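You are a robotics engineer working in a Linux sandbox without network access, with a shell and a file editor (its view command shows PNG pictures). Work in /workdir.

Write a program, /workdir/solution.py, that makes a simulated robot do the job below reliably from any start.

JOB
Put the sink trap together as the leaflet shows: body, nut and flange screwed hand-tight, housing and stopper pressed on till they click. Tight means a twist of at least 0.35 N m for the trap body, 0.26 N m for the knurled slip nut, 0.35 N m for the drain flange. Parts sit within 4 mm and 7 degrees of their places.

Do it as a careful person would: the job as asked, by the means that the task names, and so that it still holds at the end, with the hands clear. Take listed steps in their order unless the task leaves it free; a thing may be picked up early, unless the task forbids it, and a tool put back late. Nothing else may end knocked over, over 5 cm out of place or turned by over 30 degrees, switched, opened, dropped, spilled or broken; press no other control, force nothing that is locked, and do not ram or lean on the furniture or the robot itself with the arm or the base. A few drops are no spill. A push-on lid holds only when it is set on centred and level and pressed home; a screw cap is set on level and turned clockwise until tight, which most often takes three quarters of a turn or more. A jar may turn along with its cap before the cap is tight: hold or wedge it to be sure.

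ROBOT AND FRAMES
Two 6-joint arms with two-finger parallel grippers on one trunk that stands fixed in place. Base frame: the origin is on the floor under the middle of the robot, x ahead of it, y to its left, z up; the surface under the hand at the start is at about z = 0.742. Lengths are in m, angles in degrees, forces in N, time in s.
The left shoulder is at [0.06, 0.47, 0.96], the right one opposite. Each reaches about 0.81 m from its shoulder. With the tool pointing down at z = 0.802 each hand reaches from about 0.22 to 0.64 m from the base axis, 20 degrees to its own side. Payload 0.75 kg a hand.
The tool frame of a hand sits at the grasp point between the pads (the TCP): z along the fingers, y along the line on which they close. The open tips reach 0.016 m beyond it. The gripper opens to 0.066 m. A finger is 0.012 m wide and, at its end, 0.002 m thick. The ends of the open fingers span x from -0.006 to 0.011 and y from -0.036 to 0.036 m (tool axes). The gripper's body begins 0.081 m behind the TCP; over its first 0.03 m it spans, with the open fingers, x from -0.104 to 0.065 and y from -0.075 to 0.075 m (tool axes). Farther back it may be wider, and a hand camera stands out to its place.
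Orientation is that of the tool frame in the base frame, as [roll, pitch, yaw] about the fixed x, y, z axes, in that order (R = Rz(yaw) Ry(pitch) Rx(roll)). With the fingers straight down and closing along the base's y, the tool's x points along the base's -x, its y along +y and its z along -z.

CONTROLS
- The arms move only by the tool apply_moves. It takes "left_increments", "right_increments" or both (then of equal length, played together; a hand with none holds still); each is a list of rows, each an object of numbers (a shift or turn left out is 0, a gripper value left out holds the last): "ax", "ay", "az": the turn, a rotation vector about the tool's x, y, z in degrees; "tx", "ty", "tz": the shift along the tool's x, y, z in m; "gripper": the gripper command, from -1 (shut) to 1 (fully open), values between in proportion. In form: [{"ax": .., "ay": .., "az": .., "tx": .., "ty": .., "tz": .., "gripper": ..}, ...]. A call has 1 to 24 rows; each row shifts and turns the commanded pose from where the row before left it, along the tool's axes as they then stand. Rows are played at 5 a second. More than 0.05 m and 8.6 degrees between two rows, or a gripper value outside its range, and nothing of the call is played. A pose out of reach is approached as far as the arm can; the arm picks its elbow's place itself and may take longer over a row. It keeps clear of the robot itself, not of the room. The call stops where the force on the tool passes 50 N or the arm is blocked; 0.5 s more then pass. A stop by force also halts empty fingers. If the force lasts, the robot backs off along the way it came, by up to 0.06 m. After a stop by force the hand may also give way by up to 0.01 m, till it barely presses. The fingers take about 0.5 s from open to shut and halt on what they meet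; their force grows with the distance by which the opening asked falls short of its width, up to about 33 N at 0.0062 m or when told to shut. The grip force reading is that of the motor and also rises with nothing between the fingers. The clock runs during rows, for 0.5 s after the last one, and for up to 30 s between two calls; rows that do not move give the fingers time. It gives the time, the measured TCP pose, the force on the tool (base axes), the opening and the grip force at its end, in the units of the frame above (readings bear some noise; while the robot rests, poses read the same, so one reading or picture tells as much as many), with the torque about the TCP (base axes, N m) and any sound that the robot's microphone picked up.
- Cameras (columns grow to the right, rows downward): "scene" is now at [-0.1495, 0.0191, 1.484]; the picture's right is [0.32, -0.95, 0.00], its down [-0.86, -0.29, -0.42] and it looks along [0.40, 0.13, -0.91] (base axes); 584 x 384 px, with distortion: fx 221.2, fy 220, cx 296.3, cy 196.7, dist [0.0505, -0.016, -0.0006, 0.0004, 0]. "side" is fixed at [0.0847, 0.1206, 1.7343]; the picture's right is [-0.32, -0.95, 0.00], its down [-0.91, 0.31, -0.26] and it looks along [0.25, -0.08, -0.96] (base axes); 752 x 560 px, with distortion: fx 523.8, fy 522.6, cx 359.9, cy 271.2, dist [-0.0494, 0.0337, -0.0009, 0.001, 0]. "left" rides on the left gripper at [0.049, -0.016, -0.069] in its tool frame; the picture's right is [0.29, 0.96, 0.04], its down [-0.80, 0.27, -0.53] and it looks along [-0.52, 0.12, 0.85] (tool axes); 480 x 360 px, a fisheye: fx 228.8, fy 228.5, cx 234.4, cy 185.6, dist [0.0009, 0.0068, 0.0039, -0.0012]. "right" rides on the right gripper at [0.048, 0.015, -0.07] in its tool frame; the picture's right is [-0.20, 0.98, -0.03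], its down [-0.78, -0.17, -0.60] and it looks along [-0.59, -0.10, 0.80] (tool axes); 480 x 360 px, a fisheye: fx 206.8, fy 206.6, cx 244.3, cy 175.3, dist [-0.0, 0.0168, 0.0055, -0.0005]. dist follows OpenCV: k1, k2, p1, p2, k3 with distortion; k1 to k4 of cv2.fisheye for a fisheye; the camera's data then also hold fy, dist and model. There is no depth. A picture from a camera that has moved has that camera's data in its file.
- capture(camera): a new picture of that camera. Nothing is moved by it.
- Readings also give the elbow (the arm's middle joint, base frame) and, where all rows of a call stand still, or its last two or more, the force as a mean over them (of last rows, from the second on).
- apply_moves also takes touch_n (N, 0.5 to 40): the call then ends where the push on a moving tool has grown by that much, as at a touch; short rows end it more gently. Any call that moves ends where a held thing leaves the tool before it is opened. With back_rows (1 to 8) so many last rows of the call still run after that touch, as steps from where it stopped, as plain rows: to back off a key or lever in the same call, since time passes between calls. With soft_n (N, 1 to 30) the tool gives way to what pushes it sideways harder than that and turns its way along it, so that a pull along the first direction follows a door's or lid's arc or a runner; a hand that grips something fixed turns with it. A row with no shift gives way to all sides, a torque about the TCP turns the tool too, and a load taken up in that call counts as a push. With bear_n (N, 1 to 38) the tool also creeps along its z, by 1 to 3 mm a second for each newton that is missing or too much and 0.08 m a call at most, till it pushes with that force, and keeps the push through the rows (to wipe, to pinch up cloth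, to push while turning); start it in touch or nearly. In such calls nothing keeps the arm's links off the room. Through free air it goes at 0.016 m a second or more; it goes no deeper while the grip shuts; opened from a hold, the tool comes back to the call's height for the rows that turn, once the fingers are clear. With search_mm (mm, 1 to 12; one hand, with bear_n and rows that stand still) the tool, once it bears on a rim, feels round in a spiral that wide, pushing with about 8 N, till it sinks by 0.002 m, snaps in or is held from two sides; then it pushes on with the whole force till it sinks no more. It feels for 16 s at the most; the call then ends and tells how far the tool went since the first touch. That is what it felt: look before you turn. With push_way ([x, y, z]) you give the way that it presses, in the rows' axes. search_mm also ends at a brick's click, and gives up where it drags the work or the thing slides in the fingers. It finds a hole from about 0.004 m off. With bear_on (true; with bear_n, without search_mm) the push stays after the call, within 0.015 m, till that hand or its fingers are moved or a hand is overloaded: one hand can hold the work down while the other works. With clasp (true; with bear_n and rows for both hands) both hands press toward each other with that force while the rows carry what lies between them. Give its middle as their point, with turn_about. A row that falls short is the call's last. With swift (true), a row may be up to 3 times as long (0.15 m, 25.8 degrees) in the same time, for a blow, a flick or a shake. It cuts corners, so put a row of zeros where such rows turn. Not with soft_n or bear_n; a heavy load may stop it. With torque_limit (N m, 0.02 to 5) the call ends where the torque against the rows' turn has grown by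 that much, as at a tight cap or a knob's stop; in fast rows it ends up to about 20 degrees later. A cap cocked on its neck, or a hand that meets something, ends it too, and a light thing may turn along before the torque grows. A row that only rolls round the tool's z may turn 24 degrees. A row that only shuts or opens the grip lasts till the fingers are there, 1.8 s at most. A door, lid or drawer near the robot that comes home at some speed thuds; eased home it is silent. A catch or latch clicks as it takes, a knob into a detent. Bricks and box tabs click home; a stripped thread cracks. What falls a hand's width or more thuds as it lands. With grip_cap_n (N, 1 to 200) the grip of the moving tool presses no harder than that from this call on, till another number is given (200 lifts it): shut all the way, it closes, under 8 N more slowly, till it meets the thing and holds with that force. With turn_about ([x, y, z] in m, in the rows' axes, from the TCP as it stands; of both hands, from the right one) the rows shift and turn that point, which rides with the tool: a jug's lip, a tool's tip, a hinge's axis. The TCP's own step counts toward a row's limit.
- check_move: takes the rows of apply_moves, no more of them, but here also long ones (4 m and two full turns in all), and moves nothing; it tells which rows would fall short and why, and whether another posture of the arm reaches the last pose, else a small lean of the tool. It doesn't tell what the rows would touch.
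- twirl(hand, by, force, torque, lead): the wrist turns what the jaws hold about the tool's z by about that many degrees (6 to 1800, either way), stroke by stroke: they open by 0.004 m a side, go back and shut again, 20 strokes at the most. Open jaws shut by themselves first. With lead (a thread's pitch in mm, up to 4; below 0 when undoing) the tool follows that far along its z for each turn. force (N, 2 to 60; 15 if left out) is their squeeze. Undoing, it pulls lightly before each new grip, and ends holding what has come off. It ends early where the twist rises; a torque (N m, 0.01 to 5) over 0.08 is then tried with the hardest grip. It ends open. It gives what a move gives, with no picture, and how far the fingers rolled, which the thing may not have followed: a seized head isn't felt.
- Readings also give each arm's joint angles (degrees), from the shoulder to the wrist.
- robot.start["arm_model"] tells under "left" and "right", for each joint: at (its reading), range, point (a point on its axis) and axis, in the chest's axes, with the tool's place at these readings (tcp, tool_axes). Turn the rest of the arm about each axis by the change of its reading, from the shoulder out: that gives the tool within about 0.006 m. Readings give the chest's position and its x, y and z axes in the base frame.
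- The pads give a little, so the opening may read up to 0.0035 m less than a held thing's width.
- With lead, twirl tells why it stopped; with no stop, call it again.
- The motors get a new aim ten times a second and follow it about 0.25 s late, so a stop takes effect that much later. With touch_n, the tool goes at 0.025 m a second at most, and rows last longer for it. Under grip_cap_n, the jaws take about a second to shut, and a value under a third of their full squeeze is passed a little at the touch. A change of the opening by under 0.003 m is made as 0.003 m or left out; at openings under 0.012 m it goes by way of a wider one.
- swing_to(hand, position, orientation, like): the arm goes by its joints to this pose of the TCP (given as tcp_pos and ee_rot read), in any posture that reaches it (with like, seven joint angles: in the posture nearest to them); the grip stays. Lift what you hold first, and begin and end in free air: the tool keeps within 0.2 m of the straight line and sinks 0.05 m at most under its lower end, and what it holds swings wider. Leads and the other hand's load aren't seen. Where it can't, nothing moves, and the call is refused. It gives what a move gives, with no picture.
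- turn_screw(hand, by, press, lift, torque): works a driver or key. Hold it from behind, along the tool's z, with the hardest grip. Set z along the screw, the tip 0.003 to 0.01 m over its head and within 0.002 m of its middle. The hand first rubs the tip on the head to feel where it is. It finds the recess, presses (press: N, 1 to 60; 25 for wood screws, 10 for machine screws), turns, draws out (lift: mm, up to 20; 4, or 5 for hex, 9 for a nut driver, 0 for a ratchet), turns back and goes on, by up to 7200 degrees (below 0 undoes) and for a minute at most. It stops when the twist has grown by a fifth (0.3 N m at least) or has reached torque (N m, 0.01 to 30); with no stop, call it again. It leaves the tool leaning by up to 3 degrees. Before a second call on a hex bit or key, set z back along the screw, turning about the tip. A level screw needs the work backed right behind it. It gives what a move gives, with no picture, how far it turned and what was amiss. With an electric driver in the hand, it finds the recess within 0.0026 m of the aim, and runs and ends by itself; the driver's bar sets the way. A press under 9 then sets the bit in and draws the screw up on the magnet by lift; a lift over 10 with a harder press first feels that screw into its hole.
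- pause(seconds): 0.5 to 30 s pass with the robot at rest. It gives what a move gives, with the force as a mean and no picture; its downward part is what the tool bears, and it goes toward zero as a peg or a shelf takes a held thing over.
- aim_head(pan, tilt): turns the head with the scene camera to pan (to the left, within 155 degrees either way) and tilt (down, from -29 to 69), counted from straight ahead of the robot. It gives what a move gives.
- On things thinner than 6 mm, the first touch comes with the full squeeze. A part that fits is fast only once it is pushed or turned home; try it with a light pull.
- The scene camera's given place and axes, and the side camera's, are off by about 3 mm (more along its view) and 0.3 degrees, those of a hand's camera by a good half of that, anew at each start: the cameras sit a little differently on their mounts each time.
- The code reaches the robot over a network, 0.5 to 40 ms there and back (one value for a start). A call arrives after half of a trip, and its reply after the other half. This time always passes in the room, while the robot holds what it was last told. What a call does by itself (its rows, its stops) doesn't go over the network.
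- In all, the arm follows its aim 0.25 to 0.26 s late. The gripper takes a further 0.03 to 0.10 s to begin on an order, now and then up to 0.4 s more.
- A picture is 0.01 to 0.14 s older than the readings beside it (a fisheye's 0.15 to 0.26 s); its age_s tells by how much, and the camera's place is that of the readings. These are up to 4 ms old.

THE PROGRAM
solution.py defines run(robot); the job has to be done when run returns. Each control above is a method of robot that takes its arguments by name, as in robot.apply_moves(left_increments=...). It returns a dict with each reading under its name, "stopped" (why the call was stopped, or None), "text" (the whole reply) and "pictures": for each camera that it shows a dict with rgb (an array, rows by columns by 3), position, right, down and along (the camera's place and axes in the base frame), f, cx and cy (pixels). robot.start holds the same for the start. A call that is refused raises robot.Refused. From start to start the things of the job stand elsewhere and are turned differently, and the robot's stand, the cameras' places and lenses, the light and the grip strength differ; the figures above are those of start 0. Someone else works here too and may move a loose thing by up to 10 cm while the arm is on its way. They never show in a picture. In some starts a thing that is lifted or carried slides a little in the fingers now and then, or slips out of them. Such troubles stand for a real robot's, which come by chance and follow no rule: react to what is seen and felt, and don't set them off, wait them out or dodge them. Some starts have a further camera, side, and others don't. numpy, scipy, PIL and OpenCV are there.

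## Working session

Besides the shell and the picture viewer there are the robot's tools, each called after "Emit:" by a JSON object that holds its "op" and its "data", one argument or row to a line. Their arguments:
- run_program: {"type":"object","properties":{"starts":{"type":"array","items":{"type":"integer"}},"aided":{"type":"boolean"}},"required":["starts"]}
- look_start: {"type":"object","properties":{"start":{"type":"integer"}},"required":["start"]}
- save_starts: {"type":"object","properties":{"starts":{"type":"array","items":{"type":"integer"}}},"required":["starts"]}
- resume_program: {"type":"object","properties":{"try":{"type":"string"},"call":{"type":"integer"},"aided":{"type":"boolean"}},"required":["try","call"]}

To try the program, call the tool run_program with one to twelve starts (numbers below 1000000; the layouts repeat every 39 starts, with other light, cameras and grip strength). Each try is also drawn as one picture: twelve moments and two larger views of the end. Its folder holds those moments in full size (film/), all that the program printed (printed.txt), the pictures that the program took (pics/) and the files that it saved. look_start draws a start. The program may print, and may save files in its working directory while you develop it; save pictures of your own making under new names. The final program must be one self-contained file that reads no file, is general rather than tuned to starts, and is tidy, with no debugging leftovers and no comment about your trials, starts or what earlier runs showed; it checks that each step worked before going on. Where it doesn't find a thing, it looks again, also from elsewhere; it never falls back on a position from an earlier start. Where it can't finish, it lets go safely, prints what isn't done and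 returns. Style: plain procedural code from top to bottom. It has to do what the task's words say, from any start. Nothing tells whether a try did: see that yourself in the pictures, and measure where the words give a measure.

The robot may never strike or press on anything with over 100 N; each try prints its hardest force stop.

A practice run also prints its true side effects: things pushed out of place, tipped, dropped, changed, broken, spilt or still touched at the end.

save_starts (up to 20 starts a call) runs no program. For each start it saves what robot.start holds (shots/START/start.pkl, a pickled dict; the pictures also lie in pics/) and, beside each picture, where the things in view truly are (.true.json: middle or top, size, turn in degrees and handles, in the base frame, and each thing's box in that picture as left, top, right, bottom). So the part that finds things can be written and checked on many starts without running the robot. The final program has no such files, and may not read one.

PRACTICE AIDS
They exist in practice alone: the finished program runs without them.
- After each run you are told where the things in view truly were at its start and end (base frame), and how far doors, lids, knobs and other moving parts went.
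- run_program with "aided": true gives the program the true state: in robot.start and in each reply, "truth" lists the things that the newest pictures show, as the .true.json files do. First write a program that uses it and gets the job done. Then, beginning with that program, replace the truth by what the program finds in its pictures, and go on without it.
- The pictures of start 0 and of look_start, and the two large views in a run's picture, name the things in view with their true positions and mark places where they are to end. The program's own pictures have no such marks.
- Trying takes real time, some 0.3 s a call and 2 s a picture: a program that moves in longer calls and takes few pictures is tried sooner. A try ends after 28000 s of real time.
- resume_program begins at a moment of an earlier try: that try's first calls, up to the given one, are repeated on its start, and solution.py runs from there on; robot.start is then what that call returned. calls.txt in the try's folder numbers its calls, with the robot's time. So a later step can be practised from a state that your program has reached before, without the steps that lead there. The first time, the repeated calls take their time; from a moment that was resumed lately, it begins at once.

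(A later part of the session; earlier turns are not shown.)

```bash
cd /workdir && cat src/50_survey.py src/55_find.py src/60_moves.py src/70_look.py
```

```text
# ---------------------------------------------------------------- looking round

PARKED = np.array([5, 0, 85, 0, 90, 0]) * DEG
FINGERS_DOWN = np.diag([-1.0, 1.0, -1.0])


def survey_pose(arm, x, y, z, yaw, lean):
    """A pose on the arm's own side; yaw counts toward the other side, lean away from the shoulder."""
    side = np.sign(arm.shoulder[1])
    place = np.array([x, side * y, z])
    outward = unit((place - arm.shoulder) * [1, 1, 0])
    return pose(turn(np.cross(outward, UP) * lean * DEG) @ about(2, -side * yaw * DEG) @ FINGERS_DOWN, place)


def survey(job, arm):
    """Pictures of the board and the leaflet from many postures of one arm."""
    places = [(0.33, 0.38, 0.93, 10, 0), (0.28, 0.22, 0.91, 0, -12), (0.30, 0.06, 0.91, -10, -5),
              (0.42, 0.03, 0.90, 10, 8), (0.56, 0.06, 0.91, -40, 25), (0.52, 0.20, 0.90, 20, 0),
              (0.52, 0.34, 0.92, 70, -10), (0.42, 0.22, 0.89, 110, 0), (0.44, 0.15, 0.92, 185, 0),
              (0.40, 0.15, 0.89, -80, 0), (0.36, 0.12, 1.02, 15, 5), (0.50, 0.10, 0.92, 25, 35),
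              (0.46, 0.02, 0.93, 40, 85), (0.38, -0.02, 0.94, 55, 80)]
    shots = []
    for place in places:
        q = solve(arm, survey_pose(arm, *place))
        swing(job, arm, q)
        follow(job, arm, [q])
        shots.append(snap(job, arm))
    swing(job, arm, PARKED)
    return shots


def map_surroundings(job, points):
    """Keep the spots of the leaflet and other scenery, the rails' place, and how far the board surely goes."""
    places = np.array([part.frame[:3, 3] for part in job.parts.values()])
    above = points[:, 2] - job.board
    apart = KDTree(places[:, :2]).query(points[:, :2])[0]
    points = points[(above > 0.02) & (above < 0.27) & (points[:, 0] > 0.3) & ((apart > 0.06) | (above > 0.1))]
    job.scenery = KDTree(points[KDTree(points).query(points, 5)[0][:, 4] < 0.04])
    job.rails = [job.parts[name].frame[:3, 3].copy() for name in RINGS]
    corners = cv2.convexHull(np.float32(places[places[:, 2] > job.board - 2.5 * MM, :2]))[:, 0]
    job.board_outline = np.c_[corners, np.full(len(corners), job.board)]


# ---------------------------------------------------------------- moving clear of things

TIP = np.array([4 * MM, 0, 16 * MM])
HAND_BOXES = np.array([[(-36, -76, -112), (31, 76, -75)], [(-112, -22, -136), (-36, 22, -96)],
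                       [(36, -29, -92), (64, 29, -64)], [(-42, -42, -230), (42, 42, -112)]]) * MM


def hand_points(gap):
    """Points that fill the fingers, and points that fill the rest of the hand, in the tool's frame."""
    fingers = [hull[:4] * k + hull[4:] * (1 - k) for hull in finger_hulls(gap) for k in np.linspace(0, 1, 5)]
    fingers += [(level[:2] + level[2:]) / 2 for level in fingers]
    boxes = [np.stack(np.meshgrid(*[np.linspace(a, b, int((b - a) / 0.022) + 2) for a, b in box.T]), -1)
             for box in HAND_BOXES]
    return np.vstack(fingers), np.vstack([box.reshape(-1, 3) for box in boxes])


def part_points(job, part):
    """Points round a part, in its own frame."""
    ring = np.array([heading(angle) for angle in np.arange(12) * 30 * DEG])
    points = [outer * ring + z * UP for _, outer, low, high in part.shape[:, :4] for z in (low, high)]
    if part.name == "body":
        points.append(ring[:, ::-1] * 15 * MM + [48 * MM, 0, 28 * MM])
    return np.vstack(points) * job.scale


def load_points(job, arm):
    return apply(arm.holds.frame, part_points(job, arm.holds)) if arm.holds else np.zeros((0, 3))


def distance_to(job, part, points):
    local = apply(inverse(place_of(part)), points) / job.scale
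    radius, z = length(local[:, :2]), local[:, 2]
    gaps = [(radius - outer, np.maximum(low - z, z - high)) for _, outer, low, high in part.shape[:, :4]]
    if part.name == "body":
        gaps.append((np.hypot(local[:, 1], z - 28 * MM) - 15 * MM, abs(local[:, 0] - 24 * MM) - 24 * MM))
    gaps = np.moveaxis(gaps, 1, 2)
    return (length(np.maximum(gaps, 0)) + np.minimum(gaps.max(2), 0)).min() * job.scale


def clearance(job, arm, tool, gap, skip=(), load=None):
    """Room between a hand at this pose, with any load in it, and everything round it."""
    fingers, body = hand_points(gap)
    if load is not None:
        fingers = np.vstack([fingers, load])
    points = apply(tool, np.vstack([fingers, body]))
    room = [points[len(fingers):, 2].min() - job.board - 8 * MM, job.scenery.query(points)[0].min() - 15 * MM]
    return min(room + [distance_to(job, part, points) for part in job.parts.values()
                       if part.hand is None and part.name not in skip])


def nearest_posture(arm, tool, near):
    """Joint angles for a pose, drawn in toward the shoulder if it is out of reach."""
    inward = unit((arm.shoulder - tool[:3, 3]) * [1, 1, 0])
    for draw in np.arange(0, 0.2, 0.004):
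        q = solve(arm, shifted(tool, inward * draw), near)
        if q is not None:
            return q
    raise RuntimeError("a pose is out of the %s arm's reach" % arm.name)


def eased(arm, first, last, step):
    """Joint angles from first to last, gently at both ends."""
    one, two = chain(arm, first)[0], chain(arm, last)[0]
    count = int(max(length(two[:3, 3] - one[:3, 3]) / step, abs(last - first).max() / (6 * DEG))) + 1
    return [first + (last - first) * (1 - np.cos(np.pi * k / count)) / 2 for k in range(1, count + 1)]


def travel(job, arm, goal):
    """Go to a tool pose: up, across at the lowest height that clears everything, and down."""
    first = true_angles(arm)
    last = nearest_posture(arm, goal, None)
    ends = [chain(arm, q)[0] for q in (first, last)]
    load = load_points(job, arm)
    for height in job.board + np.arange(0.04, 0.38, 0.03):
        rise, over = [nearest_posture(arm, shifted(tool, UP * max(height - tool[2, 3], 0)), q)
                      for tool, q in zip(ends, (first, last))]
        if all(clearance(job, arm, chain(arm, q)[0], arm.gap, load=load) > 10 * MM
               for q in [rise] + eased(arm, rise, over, 20 * MM)):
            break
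    stops = [first, rise, over, last]
    path = [q for one, two in zip(stops, stops[1:]) for q in eased(arm, one, two, 20 * MM)]
    follow(job, arm, path)


def pressing(arm, q, force):
    """Further motor aim with which the fingertips press straight down."""
    return -jacobian(arm, q, apply(chain(arm, q)[0], TIP * UP))[2] * force / STIFFNESS


def work_point(arm):
    """The underside of the part in the hand, or else the fingertips, in the tool's frame."""
    return arm.holds.frame[:3, 3] if arm.holds else TIP


def miss_of(arm, goal):
    return apply(tool_pose(arm), work_point(arm)) - apply(goal, work_point(arm))


def feed(job, arm, goal, most=4.0, way=-UP):
    """Go on straight to a pose in short steps, shortest at both ends, where touches are expected.
    Stops once the hand presses with the given force; returns the distance that is left."""
    miss = miss_of(arm, goal)
    first, left, lag, free = -miss @ way, -miss @ way, 0.0, -arm.force @ way
    while left > 0.8 * MM and (lag < 2.5 * MM or -arm.force @ way < free + most) and lag < (4 + 3 * most) * MM:
        step = np.clip(0.4 * min(left, first - left) * (lag < 1.5 * MM), 2 * MM, 6 * MM)
        step = min(step, max(left, 1.2 * MM))
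        creep(job, arm, apply(tool_pose(arm), work_point(arm)), step * way, -0.6 * (miss + left * way))
        miss = miss_of(arm, goal)
        gone, left = left + miss @ way, -miss @ way
        lag = max(lag + step - gone, 0) * (0.5 if gone > 0.5 * step else 1)
        if lag < 1 * MM:
            free += 0.4 * (-arm.force @ way - free)
        trace(job, arm, "down", step, miss, lag / MM)
    return left


def straight(job, arm, goal, free=False):
    """Go straight to a pose with the same orientation, gently at first."""
    shift = tool_pose(arm)[:3, 3] - goal[:3, 3]
    shares = 1 - np.linspace(0, 1, int(length(shift) / (7 * MM)) + 3)[1:] ** 1.5
    follow(job, arm, [nearest_posture(arm, shifted(goal, shift * share), true_angles(arm)) for share in shares], free)


def rise(job, arm, height):
    straight(job, arm, shifted(tool_pose(arm), height * UP))


def run_up(arm, goal):
    """Where a descent to a pose begins: above it and a little aside, so that the elbow turns one way only."""
    reach = goal[:3, 3] - arm.hand * goal[:3, 2] - arm.shoulder
    return 22 * MM * UP + 5 * MM * np.sign(reach[2]) * unit(reach * [1, 1, 0])


def line_up(job, arm, goal, slack=1 * MM):
    """Come down to a pose in free air; go up and come again if the hand ends beside it."""
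    offset = np.zeros(3)
    for _ in range(3):
        if length(miss_of(arm, goal) - run_up(arm, goal)) > 5 * MM:
            straight(job, arm, shifted(goal, run_up(arm, goal) + offset))
        straight(job, arm, shifted(goal, run_up(arm, goal) * [0.3, 0.3, 0.5] + offset), free=True)
        feed(job, arm, goal)
        if length(miss_of(arm, goal)[:2]) < slack:
            return
        offset = offset - miss_of(arm, goal) * [1, 1, 0]


def leaning(yaw, lean):
    """Orientation of a hand whose fingers point down and, by the lean, toward the heading yaw."""
    return about(2, yaw) @ about(1, -lean) @ FINGERS_DOWN


def park(job, arm):
    if abs(true_angles(arm) - PARKED).max() > 5 * DEG:
        travel(job, arm, chain(arm, PARKED)[0])


def other_arm(job, arm):
    return job.arms[arm is job.arms[0]]


# ---------------------------------------------------------------- close looks

FOUND = 0.24


def top_of(job, part):
    return apply(place_of(part), part.shape[-1, 3] * job.scale * UP)


def outward(arm, point):
    return np.arctan2(*(point - arm.shoulder)[1::-1])


def viewpoints(job, arm, parts):
    """Two tool poses, well apart, from which the hand's camera sees much of the parts' outlines."""
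    target, options = top_of(job, parts[0]), []
    tool, load = tool_pose(arm), load_points(job, arm)
    shot = Record(arm=arm, lens=arm.lens, gap=arm.gap, clear=None, reads={a.name: a.read for a in job.arms})
    for lean in (0, 15, 30, 45):
        yaw = outward(arm, target)
        rotation = leaning(yaw, lean * DEG)
        lowest = (np.vstack([hand_points(arm.gap)[0], load]) @ rotation[2]).min()
        for back in (-50, -25, 0, 25, 50):
            for aside in (-60, -30, 30, 60):
                place = target + about(2, yaw) @ [-back * MM, aside * MM, 16 * MM - lowest]
                q = solve(arm, pose(rotation, place))
                if q is None or clearance(job, arm, pose(rotation, place), arm.gap, load=load) < 10 * MM:
                    continue
                shot.reads[arm.name] = q - joint_errors(arm, q) @ arm.errors[:9]
                eye = camera_pose(shot)[:3, 3]
                seen = sum(len(in_sight(job, shot, part, job.parts.values(), 6 * MM)[0]) for part in parts)
                options.append((seen / length(eye - target), unit(eye - target), pose(rotation, place)))
    pairs = [(one, two) for k, one in enumerate(options) for two in options[:k]]
    if not pairs:
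        raise RuntimeError("the %s hand can't get a view of the %s" % (arm.name, parts[0].name))
    best = max(pairs, key=lambda p: p[0][0] * p[1][0] * min(length(p[0][1] - p[1][1]), 0.6))
    return sorted((option[2] for option in best), key=lambda view: length(view[:3, 3] - tool[:3, 3]))


def two_views(job, arm, parts):
    shots = []
    for view in viewpoints(job, arm, parts):
        travel(job, arm, view)
        shots.append(snap(job, arm))
    return shots


def refit(job, shots, parts, wide=0.0, tilt=0.01 * DEG, high=0.2 * MM):
    """Bring parts that hang together into line with the pictures; wide and high: how far off they may be."""
    others, before = list(job.parts.values()), place_of(parts[0], shots[0])
    if wide:
        rough_fit(job, shots, parts, others, wide, high)
    score = fit_parts(job, shots, parts, others, doubt=1.2 * MM + 10 * MM * tilt, tilt=tilt, lift=high)
    trace_fit(job, shots, parts, before, score)
    return score


def check_load(job, arm, shots):
    """See how the held part sits in the fingers, in which it may have slid."""
    part, before = arm.holds, arm.holds.frame
    firm, frame = refit(job, shots, [part], tilt=(3 if part.name in RINGS else 0.7) * DEG, high=0.7 * MM), part.frame
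    part.frame = before
    slid = refit(job, shots, [part], wide=7 * MM, tilt=7 * DEG, high=7 * MM)
    if slid < firm + 0.05:
        part.frame = frame
    if max(firm, slid) < FOUND:
        raise RuntimeError("the %s doesn't show in the fingers" % part.name)


def on_axis(job, height):
    """A point on the trap's axis, at a height in mm of the nominal size."""
    return job.parts["cup"].frame[:3, 3] + height * MM * job.scale * UP


def height_of(job, point):
    return (point[2] - job.parts["cup"].frame[2, 3]) / MM / job.scale


def upper_parts(job):
    """The firm parts at the top of the trap as far as it is built, the topmost first."""
    parts = [job.parts[name] for name in job.built if name not in RINGS + ("strainer",)]
    parts.sort(key=lambda part: -top_of(job, part)[2])
    return [part for part in parts if top_of(job, part)[2] > top_of(job, parts[0])[2] - 50 * MM]


def centre_trap(job, point):
    for name in job.built:
        job.parts[name].frame = pose(np.eye(3), [point[0], point[1], job.parts[name].frame[2, 3]])


def check_trap(job, shots, part, high=0.2 * MM):
    """Find the trap's axis where it passes through one of its parts."""
    parts = upper_parts(job)
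    refit(job, shots, parts, wide=9 * MM)
    centre_trap(job, parts[0].frame[:3, 3])
    score = refit(job, shots, [part], high=high)
    centre_trap(job, part.frame[:3, 3])
    if score < FOUND:
        raise RuntimeError("the %s doesn't show where it was" % part.name)
```

```bash
cd /workdir && cat src/75_grasp.py src/80_build.py
```

```text
# ---------------------------------------------------------------- taking parts

# Height of the fingertips above the underside of a part that is carried, in mm at the nominal size.
GRIP_AT = dict(cup=22, strainer=43, gasket=0, body=45.5, pipe=55, washer=1.5, nut=3, housing=19, seal=2,
               flange=13, stopper=16)


def grip_width(job, part):
    if part.name in RINGS:
        return (part.shape[0, 1] - part.shape[0, 0]) * job.scale
    return 2 * job.scale * part.shape[part.shape[:, 3] > GRIP_AT[part.name] * MM, 1].max()


def grip_opening(job, part):
    return min(grip_width(job, part) + 14 * MM, OPEN)


def grip_pose(job, arm, part, frame, yaw, lean):
    """Tool pose that takes a part, standing at this frame, round its middle or, if a ring, by its wall."""
    rotation = turn_onto(UP, frame[:3, 2]) @ leaning(yaw, lean)
    point = apply(frame, (GRIP_AT[part.name] * MM * job.scale + 4 * MM * np.sin(lean)) * UP)
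    if part.name in RINGS:
        point = point - np.sign(arm.mount[1, 3]) * rotation[:, 1] * part.shape[0, :2].mean() * job.scale
        return pose(rotation, point - rotation @ (TIP + [3 * MM * np.sin(lean), 0, 0]))
    return pose(rotation, point - rotation @ (TIP + [8 * MM * np.sin(lean) - 1 * MM, 0, 0]))


def strain_of(arm, tool):
    """How awkward a pose is for the arm: near the end of its reach, or with the forearm twisted."""
    q = solve(arm, tool)
    if q is None:
        return np.inf
    spare = arm.upper + arm.fore - length(chain(arm, q)[2][3] - arm.shoulder)
    return (0.025 / spare) ** 2 + q[3] ** 2 + 0.03 * q[5] ** 2 + (0.3 / q[4]) ** 2


def easiest(job, arm, poses, gap, skip):
    """The cost and the number of the pose that the arm takes most easily and with most room."""
    best = (np.inf, 0)
    strains = [max(strain_of(arm, tool), strain_of(arm, shifted(tool, 30 * MM * UP))) for tool in poses]
    for k in np.argsort(strains):
        if strains[k] >= best[0]:
            break
        room = min(clearance(job, arm, shifted(poses[k], z * UP), gap, skip) for z in (0, 30 * MM))
        if room > 2 * MM:
            best = min(best, (strains[k] + (12 * MM / room) ** 2, k))
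    return best


def plan_grasp(job, part, target):
    """Choose the arm, the hand's lean and its headings for taking a part and for setting it at the target."""
    options, yaws, gap = [], np.arange(24) * 15 * DEG, grip_opening(job, part)
    for arm in job.arms:
        for lean in np.array([0, 10, 20, 30, 40, 50]) * DEG:
            (take, one), (put, two) = (
                easiest(job, arm, [grip_pose(job, arm, part, frame, yaw, lean) for yaw in yaws], gap, skip)
                for frame, skip in ((part.frame, [part.name]), (target, [part.name] + job.built)))
            options.append(Record(cost=take + 1.5 * put + 2 * lean ** 2, arm=arm, lean=lean, yaw=yaws[one], then=yaws[two]))
    grasp = min(options, key=lambda option: option.cost)
    if np.isinf(grasp.cost):
        raise RuntimeError("no hand can take the %s to its place" % part.name)
    return grasp


def shut_on(job, arm, part):
    set_fingers(job, arm, 0)
    width = grip_width(job, part)
    trace(job, arm, "shut", width)
    if not max(width - 4.5 * MM, 0.4 * MM) < arm.gap < width + 2.5 * MM:
        raise RuntimeError("the fingers didn't shut on the %s" % part.name)


def take(job, part, grasp):
    arm = grasp.arm
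    trace(job, arm, "===== take " + part.name + " " + arm.name, grasp.lean / DEG, grasp.yaw / DEG, grasp.then / DEG, grasp.cost)
    park(job, other_arm(job, arm))
    above = ((part.shape[-1, 3] - GRIP_AT[part.name] * MM) * job.scale + 2 * MM) * UP
    goal = grip_pose(job, arm, part, part.frame, grasp.yaw, grasp.lean)
    set_fingers(job, arm, max(grip_opening(job, part), 40 * MM))
    travel(job, arm, shifted(goal, above + run_up(arm, goal)))
    if refit(job, [snap(job, arm)], [part], wide=8 * MM) < FOUND:
        raise RuntimeError("the %s doesn't show where it was" % part.name)
    goal = grip_pose(job, arm, part, part.frame, grasp.yaw, grasp.lean)
    set_fingers(job, arm, grip_opening(job, part))
    line_up(job, arm, shifted(goal, above), 2 * MM)
    if feed(job, arm, goal) > 4 * MM:
        raise RuntimeError("the fingers didn't get round the %s" % part.name)
    shut_on(job, arm, part)
    part.frame, part.hand, arm.holds = inverse(tool_pose(arm)) @ part.frame, arm, part
    rise(job, arm, 25 * MM)
    check_load(job, arm, [snap(job, arm)])


def let_go(job, arm, gap):
    part = arm.holds
    part.frame, part.hand, arm.holds = place_of(part), None, None
    set_fingers(job, arm, gap)


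def carry_pose(arm, target, yaw):
    """Tool pose that brings the held part to a target frame, with the hand toward a heading."""
    frame, rotation = arm.holds.frame, leaning(yaw, 0)
    rotation = turn_onto(rotation @ frame[:3, 2], target[:3, 2]) @ rotation
    return pose(rotation, target[:3, 3] - rotation @ frame[:3, 3])


def set_down(job, arm, place, yaw):
    """Stand the held part on the board."""
    part, goal = arm.holds, carry_pose(arm, pose(np.eye(3), place), yaw)
    travel(job, arm, shifted(goal, 4 * MM * UP + run_up(arm, goal)))
    line_up(job, arm, shifted(goal, 4 * MM * UP), 5 * MM)
    feed(job, arm, shifted(goal, -8 * MM * UP), 2)
    let_go(job, arm, grip_opening(job, part))
    part.frame = pose(np.eye(3), [*part.frame[:2, 3], job.board])
    rise(job, arm, top_of(job, part)[2] - apply(tool_pose(arm), TIP)[2] + 20 * MM)


def board_places(job, part):
    """Places on the board, the room round each, and a cost for those near the outermost parts."""
    places = job.board_outline.mean(0) + lattice((0.2, 0.3, 0), 5 * MM)
    inside = np.array([cv2.pointPolygonTest(np.float32(job.board_outline[:, :2]), p[:2], True) for p in places])
    taken = job.rails + [other.frame[:3, 3] for other in job.parts.values() if other is not part]
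    room = np.min([length((places - spot)[:, :2]) for spot in taken], 0)
    good = (inside > 0) & (room > 62 * MM)
    return places[good], (6 * MM / (inside[good] + 2 * MM)) ** 2 + (30 * MM / (room[good] - 55 * MM)) ** 2


def move_cup(job):
    """Stand the cup where one hand can work on the trap from straight above and the other reaches it too."""
    cup = job.parts["cup"]
    places, cost = board_places(job, cup)
    reach = np.array([length((places - arm.shoulder)[:, :2]) for arm in job.arms])
    for span, limit, ease in zip(np.sort(reach, 0), (0.555, 0.75), (0.025, 0.08)):
        cost += (ease / np.maximum(limit - span, 1e-4)) ** 2
    best = cost.argmin()
    job.worker = job.arms[reach[:, best].argmin()]
    grasp = plan_grasp(job, cup, pose(np.eye(3), places[best]))
    take(job, cup, grasp)
    set_down(job, grasp.arm, places[best], grasp.then)
    job.built = ["cup"]


# ---------------------------------------------------------------- putting the trap together

# The leaflet's steps: the part that each one goes on, and the height of its underside above the cup's,
# in mm at the nominal size, when it is just set on and when it is home.
STEPS = dict(
    strainer=Record(on="cup", rest=7.7, home=7.7), gasket=Record(on="cup", rest=39.7, home=39.7),
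    body=Record(on="cup", rest=49.2, home=42.6, twist=0.35), pipe=Record(on="body", rest=67.2, home=67.2),
    washer=Record(on="pipe", rest=98.8, home=98.8), nut=Record(on="pipe", rest=96.8, home=90.9, twist=0.26),
    housing=Record(on="pipe", rest=128.8, home=127.8), seal=Record(on="housing", rest=160.8, home=160.8),
    flange=Record(on="housing", rest=159.6, home=153.6, twist=0.35),
    stopper=Record(on="flange", rest=161.9, home=160.9))
STROKE = 160 * DEG
PITCH = 2.0


def top_of_trap(job):
    return max((top_of(job, job.parts[name]) for name in job.built), key=lambda top: top[2])


def put_at(job, part, height):
    part.frame = pose(np.eye(3), on_axis(job, height))


def clear_trap(job, arm):
    rise(job, arm, max(top_of_trap(job)[2] - apply(tool_pose(arm), TIP)[2], 0) + 24 * MM)


def entry_pose(job, arm, yaw, nudge):
    """Tool pose that has the held part just over the rim that it goes on. A ring dips its free side over
    the rim, since the finger inside it can go no deeper."""
    part = arm.holds
    rim = top_of(job, job.parts[STEPS[part.name].on]) + nudge
    if part.name not in RINGS:
        return carry_pose(arm, pose(np.eye(3), rim + 3 * MM * UP), yaw)
    free_side = np.sign(part.frame[1, 3]) * leaning(yaw, 0)[:, 1]
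    tool = carry_pose(arm, pose(turn_onto(UP, UP + 0.14 * free_side), rim + 0.5 * MM * free_side), yaw)
    lowest = apply(tool, TIP)[2] - 4.5 * MM * abs(tool[2, 0])
    return shifted(tool, (rim[2] - lowest + 10 * MM) * UP)


def set_on(job, part):
    """Bring a part to the trap and lower it until it rests; try again a little aside if it lands on the rim."""
    step = STEPS[part.name]
    base = job.parts[step.on]
    grasp = plan_grasp(job, part, pose(np.eye(3), top_of(job, base)))
    arm, job.heard = grasp.arm, ""
    take(job, part, grasp)
    depth = 10 * MM if part.name in RINGS else top_of(job, base)[2] - on_axis(job, step.rest)[2] + 3 * MM
    for x, y in ((0, 0), (0, 0), (1, 0), (-1, 0), (0, 1), (0, -1)):
        nudge = about(2, grasp.then) @ [x, y, 0] * 1.5 * MM
        shots = two_views(job, arm, [base])
        check_load(job, arm, shots)
        check_trap(job, shots, base)
        entry = entry_pose(job, arm, grasp.then, nudge)
        travel(job, arm, shifted(entry, run_up(arm, entry)))
        for _ in range(3):
            line_up(job, arm, entry)
            check_load(job, arm, [snap(job, arm)])
            entry = entry_pose(job, arm, grasp.then, nudge)
            if length(miss_of(arm, entry)[:2]) < 1.4 * MM:
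                break
        left = feed(job, arm, shifted(entry, -(depth + 2 * MM) * UP), 1.5 if part.name in RINGS else 4) - 2 * MM
        trace(job, arm, "rests", left / MM)
        if left < (1.8 if part.name == "body" else 4) * MM:
            let_go(job, arm, 13 * MM if part.name in RINGS else grip_opening(job, part))
            put_at(job, part, step.rest)
            job.built.append(part.name)
            return clear_trap(job, arm)
        straight(job, arm, shifted(entry, 22 * MM * UP))
    raise RuntimeError("the %s doesn't go on the %s" % (part.name, base.name))


def upright_pose(arm, point, angle, off=0.0):
    """The hand straight above a point, with its wrist rolled to an angle and the fingertips at the point."""
    rotation = leaning(outward(arm, point) - angle - arm.errors[5], 0)
    return pose(rotation, point - rotation @ [off, 0, TIP[2]])


def look_down(job, part, high=0.2 * MM):
    """Hover over the trap and look at it from both sides of the hand's axis."""
    arm = job.worker
    set_fingers(job, arm, OPEN)
    above = upright_pose(arm, top_of_trap(job) + 2 * MM * UP, np.pi - STROKE)
    travel(job, arm, shifted(above, run_up(arm, above)))
    shots = [snap(job, arm)]
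    roll(job, arm, -np.pi, 23 * DEG)
    check_trap(job, shots + [snap(job, arm)], part, high)


def reach_down(job, height, gap, off=0.0, most=4.0):
    """Lower the fingertips along the trap to a height or a touch; returns the height that they are at."""
    arm = job.worker
    set_fingers(job, arm, gap)
    line_up(job, arm, upright_pose(arm, top_of_trap(job) + 2 * MM * UP, -STROKE, off), 1.3 * MM)
    feed(job, arm, upright_pose(arm, on_axis(job, height), -STROKE, off), most)
    trace(job, arm, "reached", height)
    return height_of(job, apply(tool_pose(arm), TIP))


def bear(job, arm, force):
    """Press straight down from where the hand is, with no push to the side."""
    q = true_angles(arm)
    arm.side = np.eye(6)[1] * (force > 0)
    aim = q + lead(arm, q) + pressing(arm, q, force)
    drive(job, arm, [(arm.aim + aim) / 2, aim], rest=2)
    trace(job, arm, "bear", force)


def seat_ring(job, ring):
    """Push a ring down its neck with both fingertips, and feel that it is there."""
    step = STEPS[ring.name]
    neck = job.parts[step.on]
    top = step.home + SHAPES[ring.name][0][3]
    look_down(job, neck)
    felt = reach_down(job, top - 4, 2 * neck.shape[-1, 1] * job.scale + 2 * MM, TIP[0], 5)
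    trace(job, job.worker, "ring felt", felt - top)
    clear_trap(job, job.worker)
    if abs(felt - top) > 2 * MM / MM:
        raise RuntimeError("the %s isn't felt in its seat" % ring.name)


def press_home(job, part):
    """Press on the housing's shoulder or the stopper's cap, harder and harder, until it clicks."""
    arm, step = job.worker, STEPS[part.name]
    look_down(job, part)
    if part.name == "housing":
        face, gap = step.rest + SHAPES["housing"][1][3], 2 * part.shape[-1, 1] * job.scale + 4 * MM
    else:
        face, gap = step.rest + SHAPES["stopper"][1][3], 14 * MM
    if abs(reach_down(job, face - 5, gap, TIP[0]) - face) > 3.5:
        raise RuntimeError("the %s isn't felt on the trap" % part.name)
    if part.name == "housing":
        set_fingers(job, arm, 0)
    for force in range(4, 44, 3):
        bear(job, arm, force)
        if arm.force[2] > 41 or "snap" in job.heard and force > 8:
            break
    bear(job, arm, 0)
    set_fingers(job, arm, gap + 6 * MM)
    clear_trap(job, arm)
    if "snap" not in job.heard:
        raise RuntimeError("the %s didn't click" % part.name)
    put_at(job, part, step.home)


def hold_pose(job, arm, back):
    """The hand round the housing's waist from the side, tipped up a little to keep under the other one."""
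    point = on_axis(job, STEPS["housing"].home + 21)
    rotation = leaning(outward(arm, point), 100 * DEG)
    return pose(rotation, point - rotation @ [4 * MM, 0, 10 * MM] - back * heading(outward(arm, point)))


def hold_housing(job, arm):
    """The housing turns freely on the pipe, so the other hand has to hold it against the flange."""
    park(job, job.worker)
    set_fingers(job, arm, OPEN)
    travel(job, arm, hold_pose(job, arm, 80 * MM))
    shots = [snap(job, arm)]
    straight(job, arm, hold_pose(job, arm, 45 * MM), free=True)
    check_trap(job, [snap(job, arm)] + shots, job.parts["housing"])
    if feed(job, arm, hold_pose(job, arm, 0), 2, heading(outward(arm, top_of_trap(job)))) > 3 * MM:
        raise RuntimeError("the fingers didn't get round the housing")
    shut_on(job, arm, job.parts["housing"])
    bear(job, arm, 0)


def withdraw(job, arm):
    set_fingers(job, arm, OPEN)
    tool = tool_pose(arm)
    straight(job, arm, shifted(tool, -0.14 * unit(tool[:3, 2] * [1, 1, 0])))


def tighten(job, part):
    """Turn on in small steps until the twist is well over the one asked for. Unless the other hand holds
    the trap, the hand presses it on the board so that it can't turn along."""
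    arm, twists = job.worker, [0.0]
    if part.name != "flange":
        for force in range(12, 44, 4):
            bear(job, arm, force)
            if arm.force[2] > (38 if part.name == "body" else 27):
                break
    else:
        bear(job, arm, 3)
    while len(twists) < 16 and arm.read[5] < STROKE + 10 * DEG and (len(twists) < 5 or max(twists[-2:]) > 0.16):
        roll(job, arm, 1.5 * DEG, 2 * DEG)
        twists.append(arm.moment[2])
        trace(job, arm, "tighten", arm.read[5] / DEG, (arm.aim - arm.read)[5] / DEG)
        if min(twists[-2:]) > STEPS[part.name].twist + 0.17:
            break
    return np.convolve(twists, [0.5, 0.5]).max() > STEPS[part.name].twist + 0.1


def screw(job, part):
    """Turn a part clockwise, stroke by stroke, until it is tight."""
    arm, step, tight = job.worker, STEPS[part.name], False
    if part.name == "flange":
        hold_housing(job, other_arm(job, arm))
    look_down(job, part, 1.5 * MM)
    for _ in range(7):
        reach_down(job, step.home + dict(body=42, nut=4, flange=12.5)[part.name], grip_opening(job, part) - 8 * MM * (part.name == "body"), most=2)
        shut_on(job, arm, part)
        while arm.read[5] < STROKE - 10 * DEG and not tight:
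            bear(job, arm, 3 if part.name == "flange" else 8)
            while arm.read[5] < STROKE - 10 * DEG:
                roll(job, arm, min(32 * DEG, STROKE - arm.read[5]), 11 * DEG)
                trace(job, arm, "roll", arm.read[5] / DEG, (arm.aim - arm.read)[5] / DEG, tool_pose(arm)[:2, 3] / MM)
                if arm.moment[2] > (0.2 if part.name == "flange" else 0.12):
                    tight = tighten(job, part)
                    break
        bear(job, arm, 0)
        set_fingers(job, arm, grip_opening(job, part))
        centre_trap(job, tool_pose(arm)[:3, 3])
        sunk = PITCH * (arm.read[5] + STROKE) / (2 * np.pi)
        put_at(job, part, max(height_of(job, part.frame[:3, 3]) - sunk, step.home))
        clear_trap(job, arm)
        look_down(job, part, 1.5 * MM)
        if tight:
            break
    if part.name == "flange":
        withdraw(job, other_arm(job, arm))
    if not tight or height_of(job, part.frame[:3, 3]) > step.home + 2.5:
        raise RuntimeError("the %s isn't screwed home" % part.name)


FINISH = dict(gasket=seat_ring, body=screw, washer=seat_ring, nut=screw, housing=press_home, seal=seat_ring,
              flange=screw, stopper=press_home)


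def add_part(job, part):
    if part.name == "cup":
        return move_cup(job)
    if part.name not in job.built:
        set_on(job, part)
    if part.name in FINISH:
        park(job, other_arm(job, job.worker))
        FINISH[part.name](job, part)
```

```bash
cd /workdir && cat dev/logger.py dev/harness.py dev/off.py dev/looks.py dev/mont.py tmp/lay.py tmp/lay2.py
```

```text
import pickle, time, numpy as np
class Logged:
    """Development proxy: appends every call and reply (without pixels) to log.pkl."""
    def __init__(self, robot):
        self._r=robot; self.start=robot.start; self.Refused=robot.Refused; self.n=0
        self._f=open('log.pkl','wb'); self.truth={}
        self._put('start',{},robot.start)
    def _put(self,name,k,r):
        for t in r.get('truth') or []: self.truth[t['name']]=dict(t,n=self.n)
        r=dict(r); r['pictures']={c:{a:b for a,b in p.items() if a!='rgb'} for c,p in r.get('pictures',{}).items()}
        pickle.dump((self.n,name,k,r),self._f); self._f.flush()
    def note(self,tag,**k):
        pickle.dump((self.n,'note:'+tag,k,{}),self._f); self._f.flush()
    def __getattr__(self,name):
        def call(**k):
            self.n+=1
            try: r=getattr(self._r,name)(**k)
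            except self.Refused as e:
                self._put(name,k,{'refused':str(e)}); raise
            self._put(name,k,r); return r
        return call
def read(d):
    out=[]
    with open(d+'/log.pkl','rb') as f:
        while True:
            try: out.append(pickle.load(f))
            except EOFError: return out
LONG={'cup':'trap cup','strainer':'hair strainer','gasket':'black gasket','body':'trap body','pipe':'inlet pipe','washer':'blue slip washer','nut':'knurled slip nut','housing':'brass drain housing','seal':'red basin seal','flange':'drain flange','stopper':'pop-up stopper'}
SCALES=[.93,.948,1.056,.948,.927,.962,.945,.929,1.079,1.023,1.041,.931,.931,1.021,.948,1.072,1.079,1.021,.946,.999,1.033,.967,1.04,1.019,1.072,.931]
def true_part(truth,name,s):
    t=truth[LONG[name]]; c=np.array(t['centre'],float); y=(t['yaw']+90)*DEG
    if name=='body': c=c-10.2*MM*s*heading(y)
    c[2]-=SHAPES[name][-1][3]*MM*s/2
    return make_part(name,pose(about(2,y),c))
def tilt_of(F): return angle_between(F[:3,2],UP)/DEG
np.set_printoptions(precision=2,suppress=True,linewidth=220,sign=' ',floatmode='fixed')
import pickle,copy,time
def checkpoint(job):
    r=job.robot; sh=getattr(job,'shots',None); job.robot=None; job.shots=None
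    pickle.dump(job,open('state_%d.pkl'%r.n,'wb')); job.robot=r; job.shots=sh; print('checkpoint',r.n)
def restore(robot,run,n):
    job=pickle.load(open('/workdir/runs/%s/state_%d.pkl'%(run,n),'rb')); job.robot=Logged(robot); job.robot.n=n; job.heard=''
    for p in job.parts.values(): p.shape=np.array(SHAPES[p.name])*MM
    return job
def near_views(shots,p,n=8):
    c=p.frame[:3,3]+UP*p.shape[-1,3]
    v=[s for s in shots if sample(clear_view(s),project(s,c[None]))[0]>0]
    return sorted(v,key=lambda s:length(camera_pose(s)[:3,3]-c))[:n]
def parts_from_truth(job,shots,truth):
    job.scale=truth['inlet pipe']['size'][2]/.075
    off=np.zeros(3)
    for it in range(3):
        job.parts={}; d=[]
        for n in SHAPES:
            p=true_part(truth,n,job.scale); c=p.frame[:3,3].copy(); p.frame[:3,3]+=off
            fit_parts(job,near_views(shots,p),[p],doubt=(5,3,2)[it]*MM,tilt=(8 if truth[LONG[n]].get('tilt',0)>3 else .1)*DEG,size=.01 if it==1 and n in('seal','gasket') else 1e-5); job.parts[n]=p; d.append(p.frame[:3,3]-c)
        off=np.median(d,0)
    job.off=off; job.board=job.parts['seal'].frame[2,3]-7.5*MM
def setup(robot):
    robot=Logged(robot); s=robot.start
    job=Record(robot=robot,heard='',arms=[make_arm(s,h) for h in('left','right')]); take_readings(job,s)
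    for a in job.arms: swing(job,a,PARKED)
    shots=[x for a in job.arms for x in survey(job,a)]
    cal=calibrate(job,shots); parts_from_truth(job,shots,robot.truth); map_surroundings(job,cal.points); job.built=[]; print('scale',job.scale,'off',job.off/MM)
    checkpoint(job); return job
def state(job,arm,tag=''):
    T=tool_pose(arm); r=job.reply
    snd=[l for l in r['text'].split('\n') if 'ound' in l or 'click' in l or 'hear' in l]
    print(job.robot.n,tag,'tip',(apply(T,TIP)-[0,0,job.board])/MM,'gap %.1f gf %.1f'%(arm.gap/MM,r[arm.name+'_gripper_force']),'F',arm.force,'M',arm.moment,'dq',(arm.aim-arm.read)/DEG,r['stopped'] or '',*snd)
VERBOSE=[True]
def trace(job,arm,tag,*v):
    r=job.reply; snd=[l for l in r['text'].split('\n') if 'ound' in l or 'click' in l or 'hear' in l]
    if tag=='down': tag='  down want %.1f miss %s push %.1f'%(v[0]/MM,v[1]/MM,v[2])
    elif tag=='shut': tag='shut w %.1f'%(v[0]/MM)
    else: tag=tag+' '+' '.join(str(np.round(x,2)) for x in v)
    print(job.robot.n,tag,'| z %.1f'%((apply(tool_pose(arm),TIP)[2]-job.board)/MM/job.scale),'gap %.1f'%(arm.gap/MM),'F',arm.force,'Mz %.2f'%arm.moment[2],r['stopped'] or '',*snd,file=LOG(),flush=True)
_log=[]
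def LOG():
    if not _log: _log.append(open('trace.txt','w'))
    return _log[0]
def say(*a): print(*a,file=LOG(),flush=True)
def trace_fit(job,shots,parts,b,sc):
    a=place_of(parts[0],shots[0])
    say(job.robot.n,'fit',parts[0].name,'x%d'%len(parts),'held' if parts[0].hand else '','score %.2f'%sc,'moved',(a[:3,3]-b[:3,3])/MM,'tilt',a[:2,2]/DEG,'z %.1f'%((a[2,3]-job.board)/MM/job.scale),truth_note(job,parts[0],a))
    job.robot.note('look',errors=[x.errors for x in job.arms],scale=job.scale,fit=[p.name for p in parts],parts={p.name:(p.frame,p.hand and p.hand.name) for p in job.parts.values()},label=parts[0].name+' %.2f'%sc,count=len(shots))
def tell(job,*names):
    T=job.robot.truth; c=true_part(T,'cup',job.scale).frame[:3,3]
    for n in names:
        if LONG[n] in T: t=T[LONG[n]]; say('  true',n,(true_part(T,n,job.scale).frame[:3,3]-(c if n!='cup' else 0))/MM/(job.scale if n!='cup' else 1),'yaw',t['yaw'],'tilt',t.get('tilt'),'@',t['n'])
def truth_note(job,p,a):
    t=job.robot.truth.get(LONG[p.name])
    if not t or t['n']<job.robot.n-1 or not hasattr(job,'off'): return ''
    c=true_part(job.robot.truth,p.name,job.scale).frame[:3,3]+UP*p.shape[-1,3]*job.scale/2
    return '| err %s ttilt %s yaw %s'%((apply(place_of(p),UP*p.shape[-1,3]*job.scale/2)-c-job.off)/MM,t.get('tilt'),t['yaw'])
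"""Offline helpers: load a run's log and pictures as the program had them."""
import sys,glob,pickle,json,time
sys.path.insert(0,'/workdir/dev')
from harn import *
from logger import read
from mont import mont
np.set_printoptions(precision=2,suppress=True,linewidth=220,sign=' ',floatmode='fixed')
def rundir(k):
    if isinstance(k,str) and "_" in k: return "/workdir/runs/%03d_start%s"%(int(k.split("_")[0]),k.split("_")[1])
    return glob.glob(f'/workdir/runs/{int(k):03d}_*')[0]
def load(k,job=None,limit=10**9):
    d=rundir(k); L=read(d); s=L[0][3]
    files=sorted((f for f in glob.glob(d+'/pics/*.png') if '/000_' not in f),key=lambda f:int(f.split('/')[-1].split('_')[0]))
    ncap=sum(x[1]=='capture' for x in L); files=files[len(files)-ncap:]
    if job is None: job=Record(arms=[make_arm(s,h) for h in('left','right')],truth={})
    shots=[];i=0; job.notes=[]; job.heard=''
    for n,name,kw,r in L:
        if name.startswith('note:'): job.notes.append((n,name[5:],kw,len(shots)))
        for t in r.get('truth') or []: job.truth.setdefault(t['name'],t)
        if 'left_tcp_pos' in r: take_readings(job,r)
        if name=='capture':
            c=kw['camera']; f=files[i]; i+=1; assert f.endswith(c+'.png')
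            if c not in('left','right'): continue
            if len(shots)>=limit: break
            r['pictures'][c]['rgb']=cv2.imread(f)[...,::-1]
            job.robot=Record(capture=lambda camera:r)
            sh=snap(job,job.arms[c=='right']); sh.n=n; sh.file=f; sh.truth={t['name']:t for t in r.get('truth') or []}; shots.append(sh)
    return job,shots
def crop(shot,c,half=.04,px=400,up=UP):
    """Pinhole view centred on point c; returns the picture and a projector."""
    C=camera_pose(shot); e=C[:3,3]; z=unit(c-e); x=unit(np.cross(z,up)); y=np.cross(z,x); d=length(c-e)
    g=(np.arange(px)-(px-1)/2)*2*half/px; a,b=np.meshgrid(g,g)
    uv=project(shot,c+a[...,None]*x+b[...,None]*y).astype('f4')
    im=cv2.remap(np.ascontiguousarray(shot.rgb[...,::-1]),uv,None,cv2.INTER_CUBIC)
    def pr(P):
        v=P-e; return np.stack([v@x,v@y],-1)/(v@z)[...,None]*d*px/2/half+(px-1)/2
    return im,pr
def loadcal(k):
    job,shots=load(k); e,reads,r=pickle.load(open(f'/workdir/tmp/cal_{k}.pkl','rb'))
    for a,x in zip(job.arms,e): a.errors=x
    for s,x in zip(shots,reads): s.reads[s.arm.name]=x
    job.cal=r; job.scale=SCALES[int(k.split('_')[1])]
    return job,shots
def overlay(job,shot,parts,half=.04,px=300,others=(),c=None):
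    F=place_of(parts[0],shot); c=apply(F,UP*parts[0].shape[-1,3]*job.scale*.6) if c is None else c
    im,pr=crop(shot,c,half,px,up=np.array([.01,0,1]))
    for p in parts:
        e=edges_near(job,shot,p,[*parts,*others]); w,_=likeness(e,.6)
        for u,k in zip(pr(e.points),w): cv2.circle(im,np.round(u*16).astype(int).tolist(),14,(0,255,0) if k>.3 else (255,0,255),-1,cv2.LINE_AA,4)
    return im
def views(shots,p,n=8):
    c=p.frame[:3,3]+UP*p.shape[-1,3]
    v=[s for s in shots if sample(clear_view(s),project(s,c[None]))[0]>0]
    return sorted(v,key=lambda s:length(camera_pose(s)[:3,3]-c))[:n]
"""looks.py RUN [first last]: overlay of every noted fit"""
from off import *
def replay(k):
    d=rundir(k); L=read(d); st=glob.glob(d+'/state_*.pkl') or glob.glob('/workdir/runs/*_'+d.split('_')[-1]+'/state_*.pkl')
    job=pickle.load(open(st[0],'rb')); job.truth={}
    job,shots=load(k,job)
    for n,tag,kw,i in job.notes:
        if tag!='look': continue
        for a,e in zip(job.arms,kw['errors']): a.errors=e
        job.scale=kw['scale']
        for nm,(F,h) in kw['parts'].items():
            job.parts[nm]=p=make_part(nm,F); p.hand=h and job.arms[h=='right']
        for k in range(kw.get('count',2 if kw['label'] in('target','held') else 1),0,-1): yield job,shots[i-k],kw,n
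if __name__=='__main__':
    a,b=(int(sys.argv[2]),int(sys.argv[3])) if len(sys.argv)>2 else (0,1e9); ims=[];lab=[]
    for job,sh,kw,n in replay(sys.argv[1]):
        if a<=n<=b: ims.append(overlay(job,sh,[job.parts[x] for x in kw['fit']],.055,320,list(job.parts.values()))); lab.append('%d %s'%(n,kw['label']))
    mont(ims,'/workdir/tmp/m.png',5,1,lab)
import sys,cv2,numpy as np,glob,os
def mont(files,out,cols=4,scale=1.0,labels=None):
    ims=[cv2.imread(f) if isinstance(f,str) else f.copy() for f in files]
    h=max(i.shape[0] for i in ims);w=max(i.shape[1] for i in ims)
    rows=(len(ims)+cols-1)//cols; M=np.zeros((rows*h,cols*w,3),np.uint8)
    for k,i in enumerate(ims):
        t=labels[k] if labels else os.path.basename(files[k]) if isinstance(files[k],str) else ''
        cv2.putText(i,t,(3,14),0,.5,(0,255,255),1)
        M[k//cols*h:k//cols*h+i.shape[0],k%cols*w:k%cols*w+i.shape[1]]=i
    if scale!=1: M=cv2.resize(M,None,fx=scale,fy=scale,interpolation=cv2.INTER_AREA if scale<1 else cv2.INTER_CUBIC)
    cv2.imwrite(out,M)
if __name__=='__main__':
    mont(sys.argv[3:],'tmp/m.png',int(sys.argv[1]),float(sys.argv[2]))
from off import *
def truth_of(k):
    T={}
    for f in glob.glob('/workdir/shots/%d/pics/*.true.json'%k):
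        d=json.load(open(f))
        for t in (d if isinstance(d,list) else d.get('things',d.get('truth'))): T[t['name']]=t
    return T
if __name__=='__main__':
    ims=[]
    for k in range(26):
        T=truth_of(k); im=np.full((250,400,3),255,np.uint8); s=SCALES[k]
        P=lambda p:(int(200-p[1]*420),int(250-(p[0]-.18)*420))
        b=T['plumbing board']; R=about(2,b['yaw']*DEG); c=np.array(b['centre'])
        cv2.polylines(im,[np.array([P(c+R@[i*b['size'][0]/2,j*b['size'][1]/2,0]) for i,j in((1,1),(1,-1),(-1,-1),(-1,1))])],True,(0,0,0))
        for sg in(1,-1):
            for r,col in((.53,(0,160,0)),(.68,(200,200,0))): cv2.circle(im,P([.06,sg*.47]),int(r*420),col)
        for n in SHAPES:
            if LONG[n] not in T: print(k,n,'missing'); continue
            p=true_part(T,n,s); cv2.circle(im,P(p.frame[:3,3]),int(p.shape[:,1].max()*s*420),(0,0,255) if n=='cup' else (255,0,0)); cv2.putText(im,n[:3],np.array(P(p.frame[:3,3]))+[-9,3],0,.33,(0,0,0))
        ims.append(im)
    mont(ims,'tmp/m.png',5,1,[str(k) for k in range(26)])
from off import *
sys.path.insert(0,'tmp'); from lay import truth_of
def mkjob(k):
    T=truth_of(k); s=pickle.load(open('/workdir/shots/%d/start.pkl'%k,'rb'))
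    job=Record(arms=[make_arm(s,h) for h in('left','right')],heard='',scale=SCALES[k],built=[]); take_readings(job,s)
    job.robot=Record(capture=lambda camera:s)
    for a in job.arms: snap(job,a)
    job.parts={n:true_part(T,n,job.scale) for n in SHAPES}; job.board=job.parts['seal'].frame[2,3]-7.5*MM; job.T=T
    return job
if __name__=='__main__':
  for k in range(26):
    job=mkjob(k)
    if k==0: print(job.arms[0].upper,job.arms[0].fore,job.arms[0].hand)
    P={n:p.frame[:2,3] for n,p in job.parts.items()}
    hull=cv2.convexHull(np.float32([P[n] for n,p in job.parts.items() if p.frame[2,3]>job.board-2*MM]))
    G=lattice((.15,.25,0),.005)[:,:2]+[.42,0]
    ins=np.array([cv2.pointPolygonTest(hull,tuple(g),True) for g in G]); free=np.min([length(G-P[n]) for n in P if n!='cup'],0)
    r=np.sort([length(G-a.shoulder[:2]) for a in job.arms],0); out=[]
    for w,o,m in((.53,.68,.012),(.535,.72,.012),(.545,.72,0)):
        ok=(r[0]<w)&(r[1]<o)&(ins>m); i=np.argmax(free*ok); out.append('%s %3.0f'%(G[i],free[i]*ok[i]/MM))
    print(k,*out,sep='   ')
```

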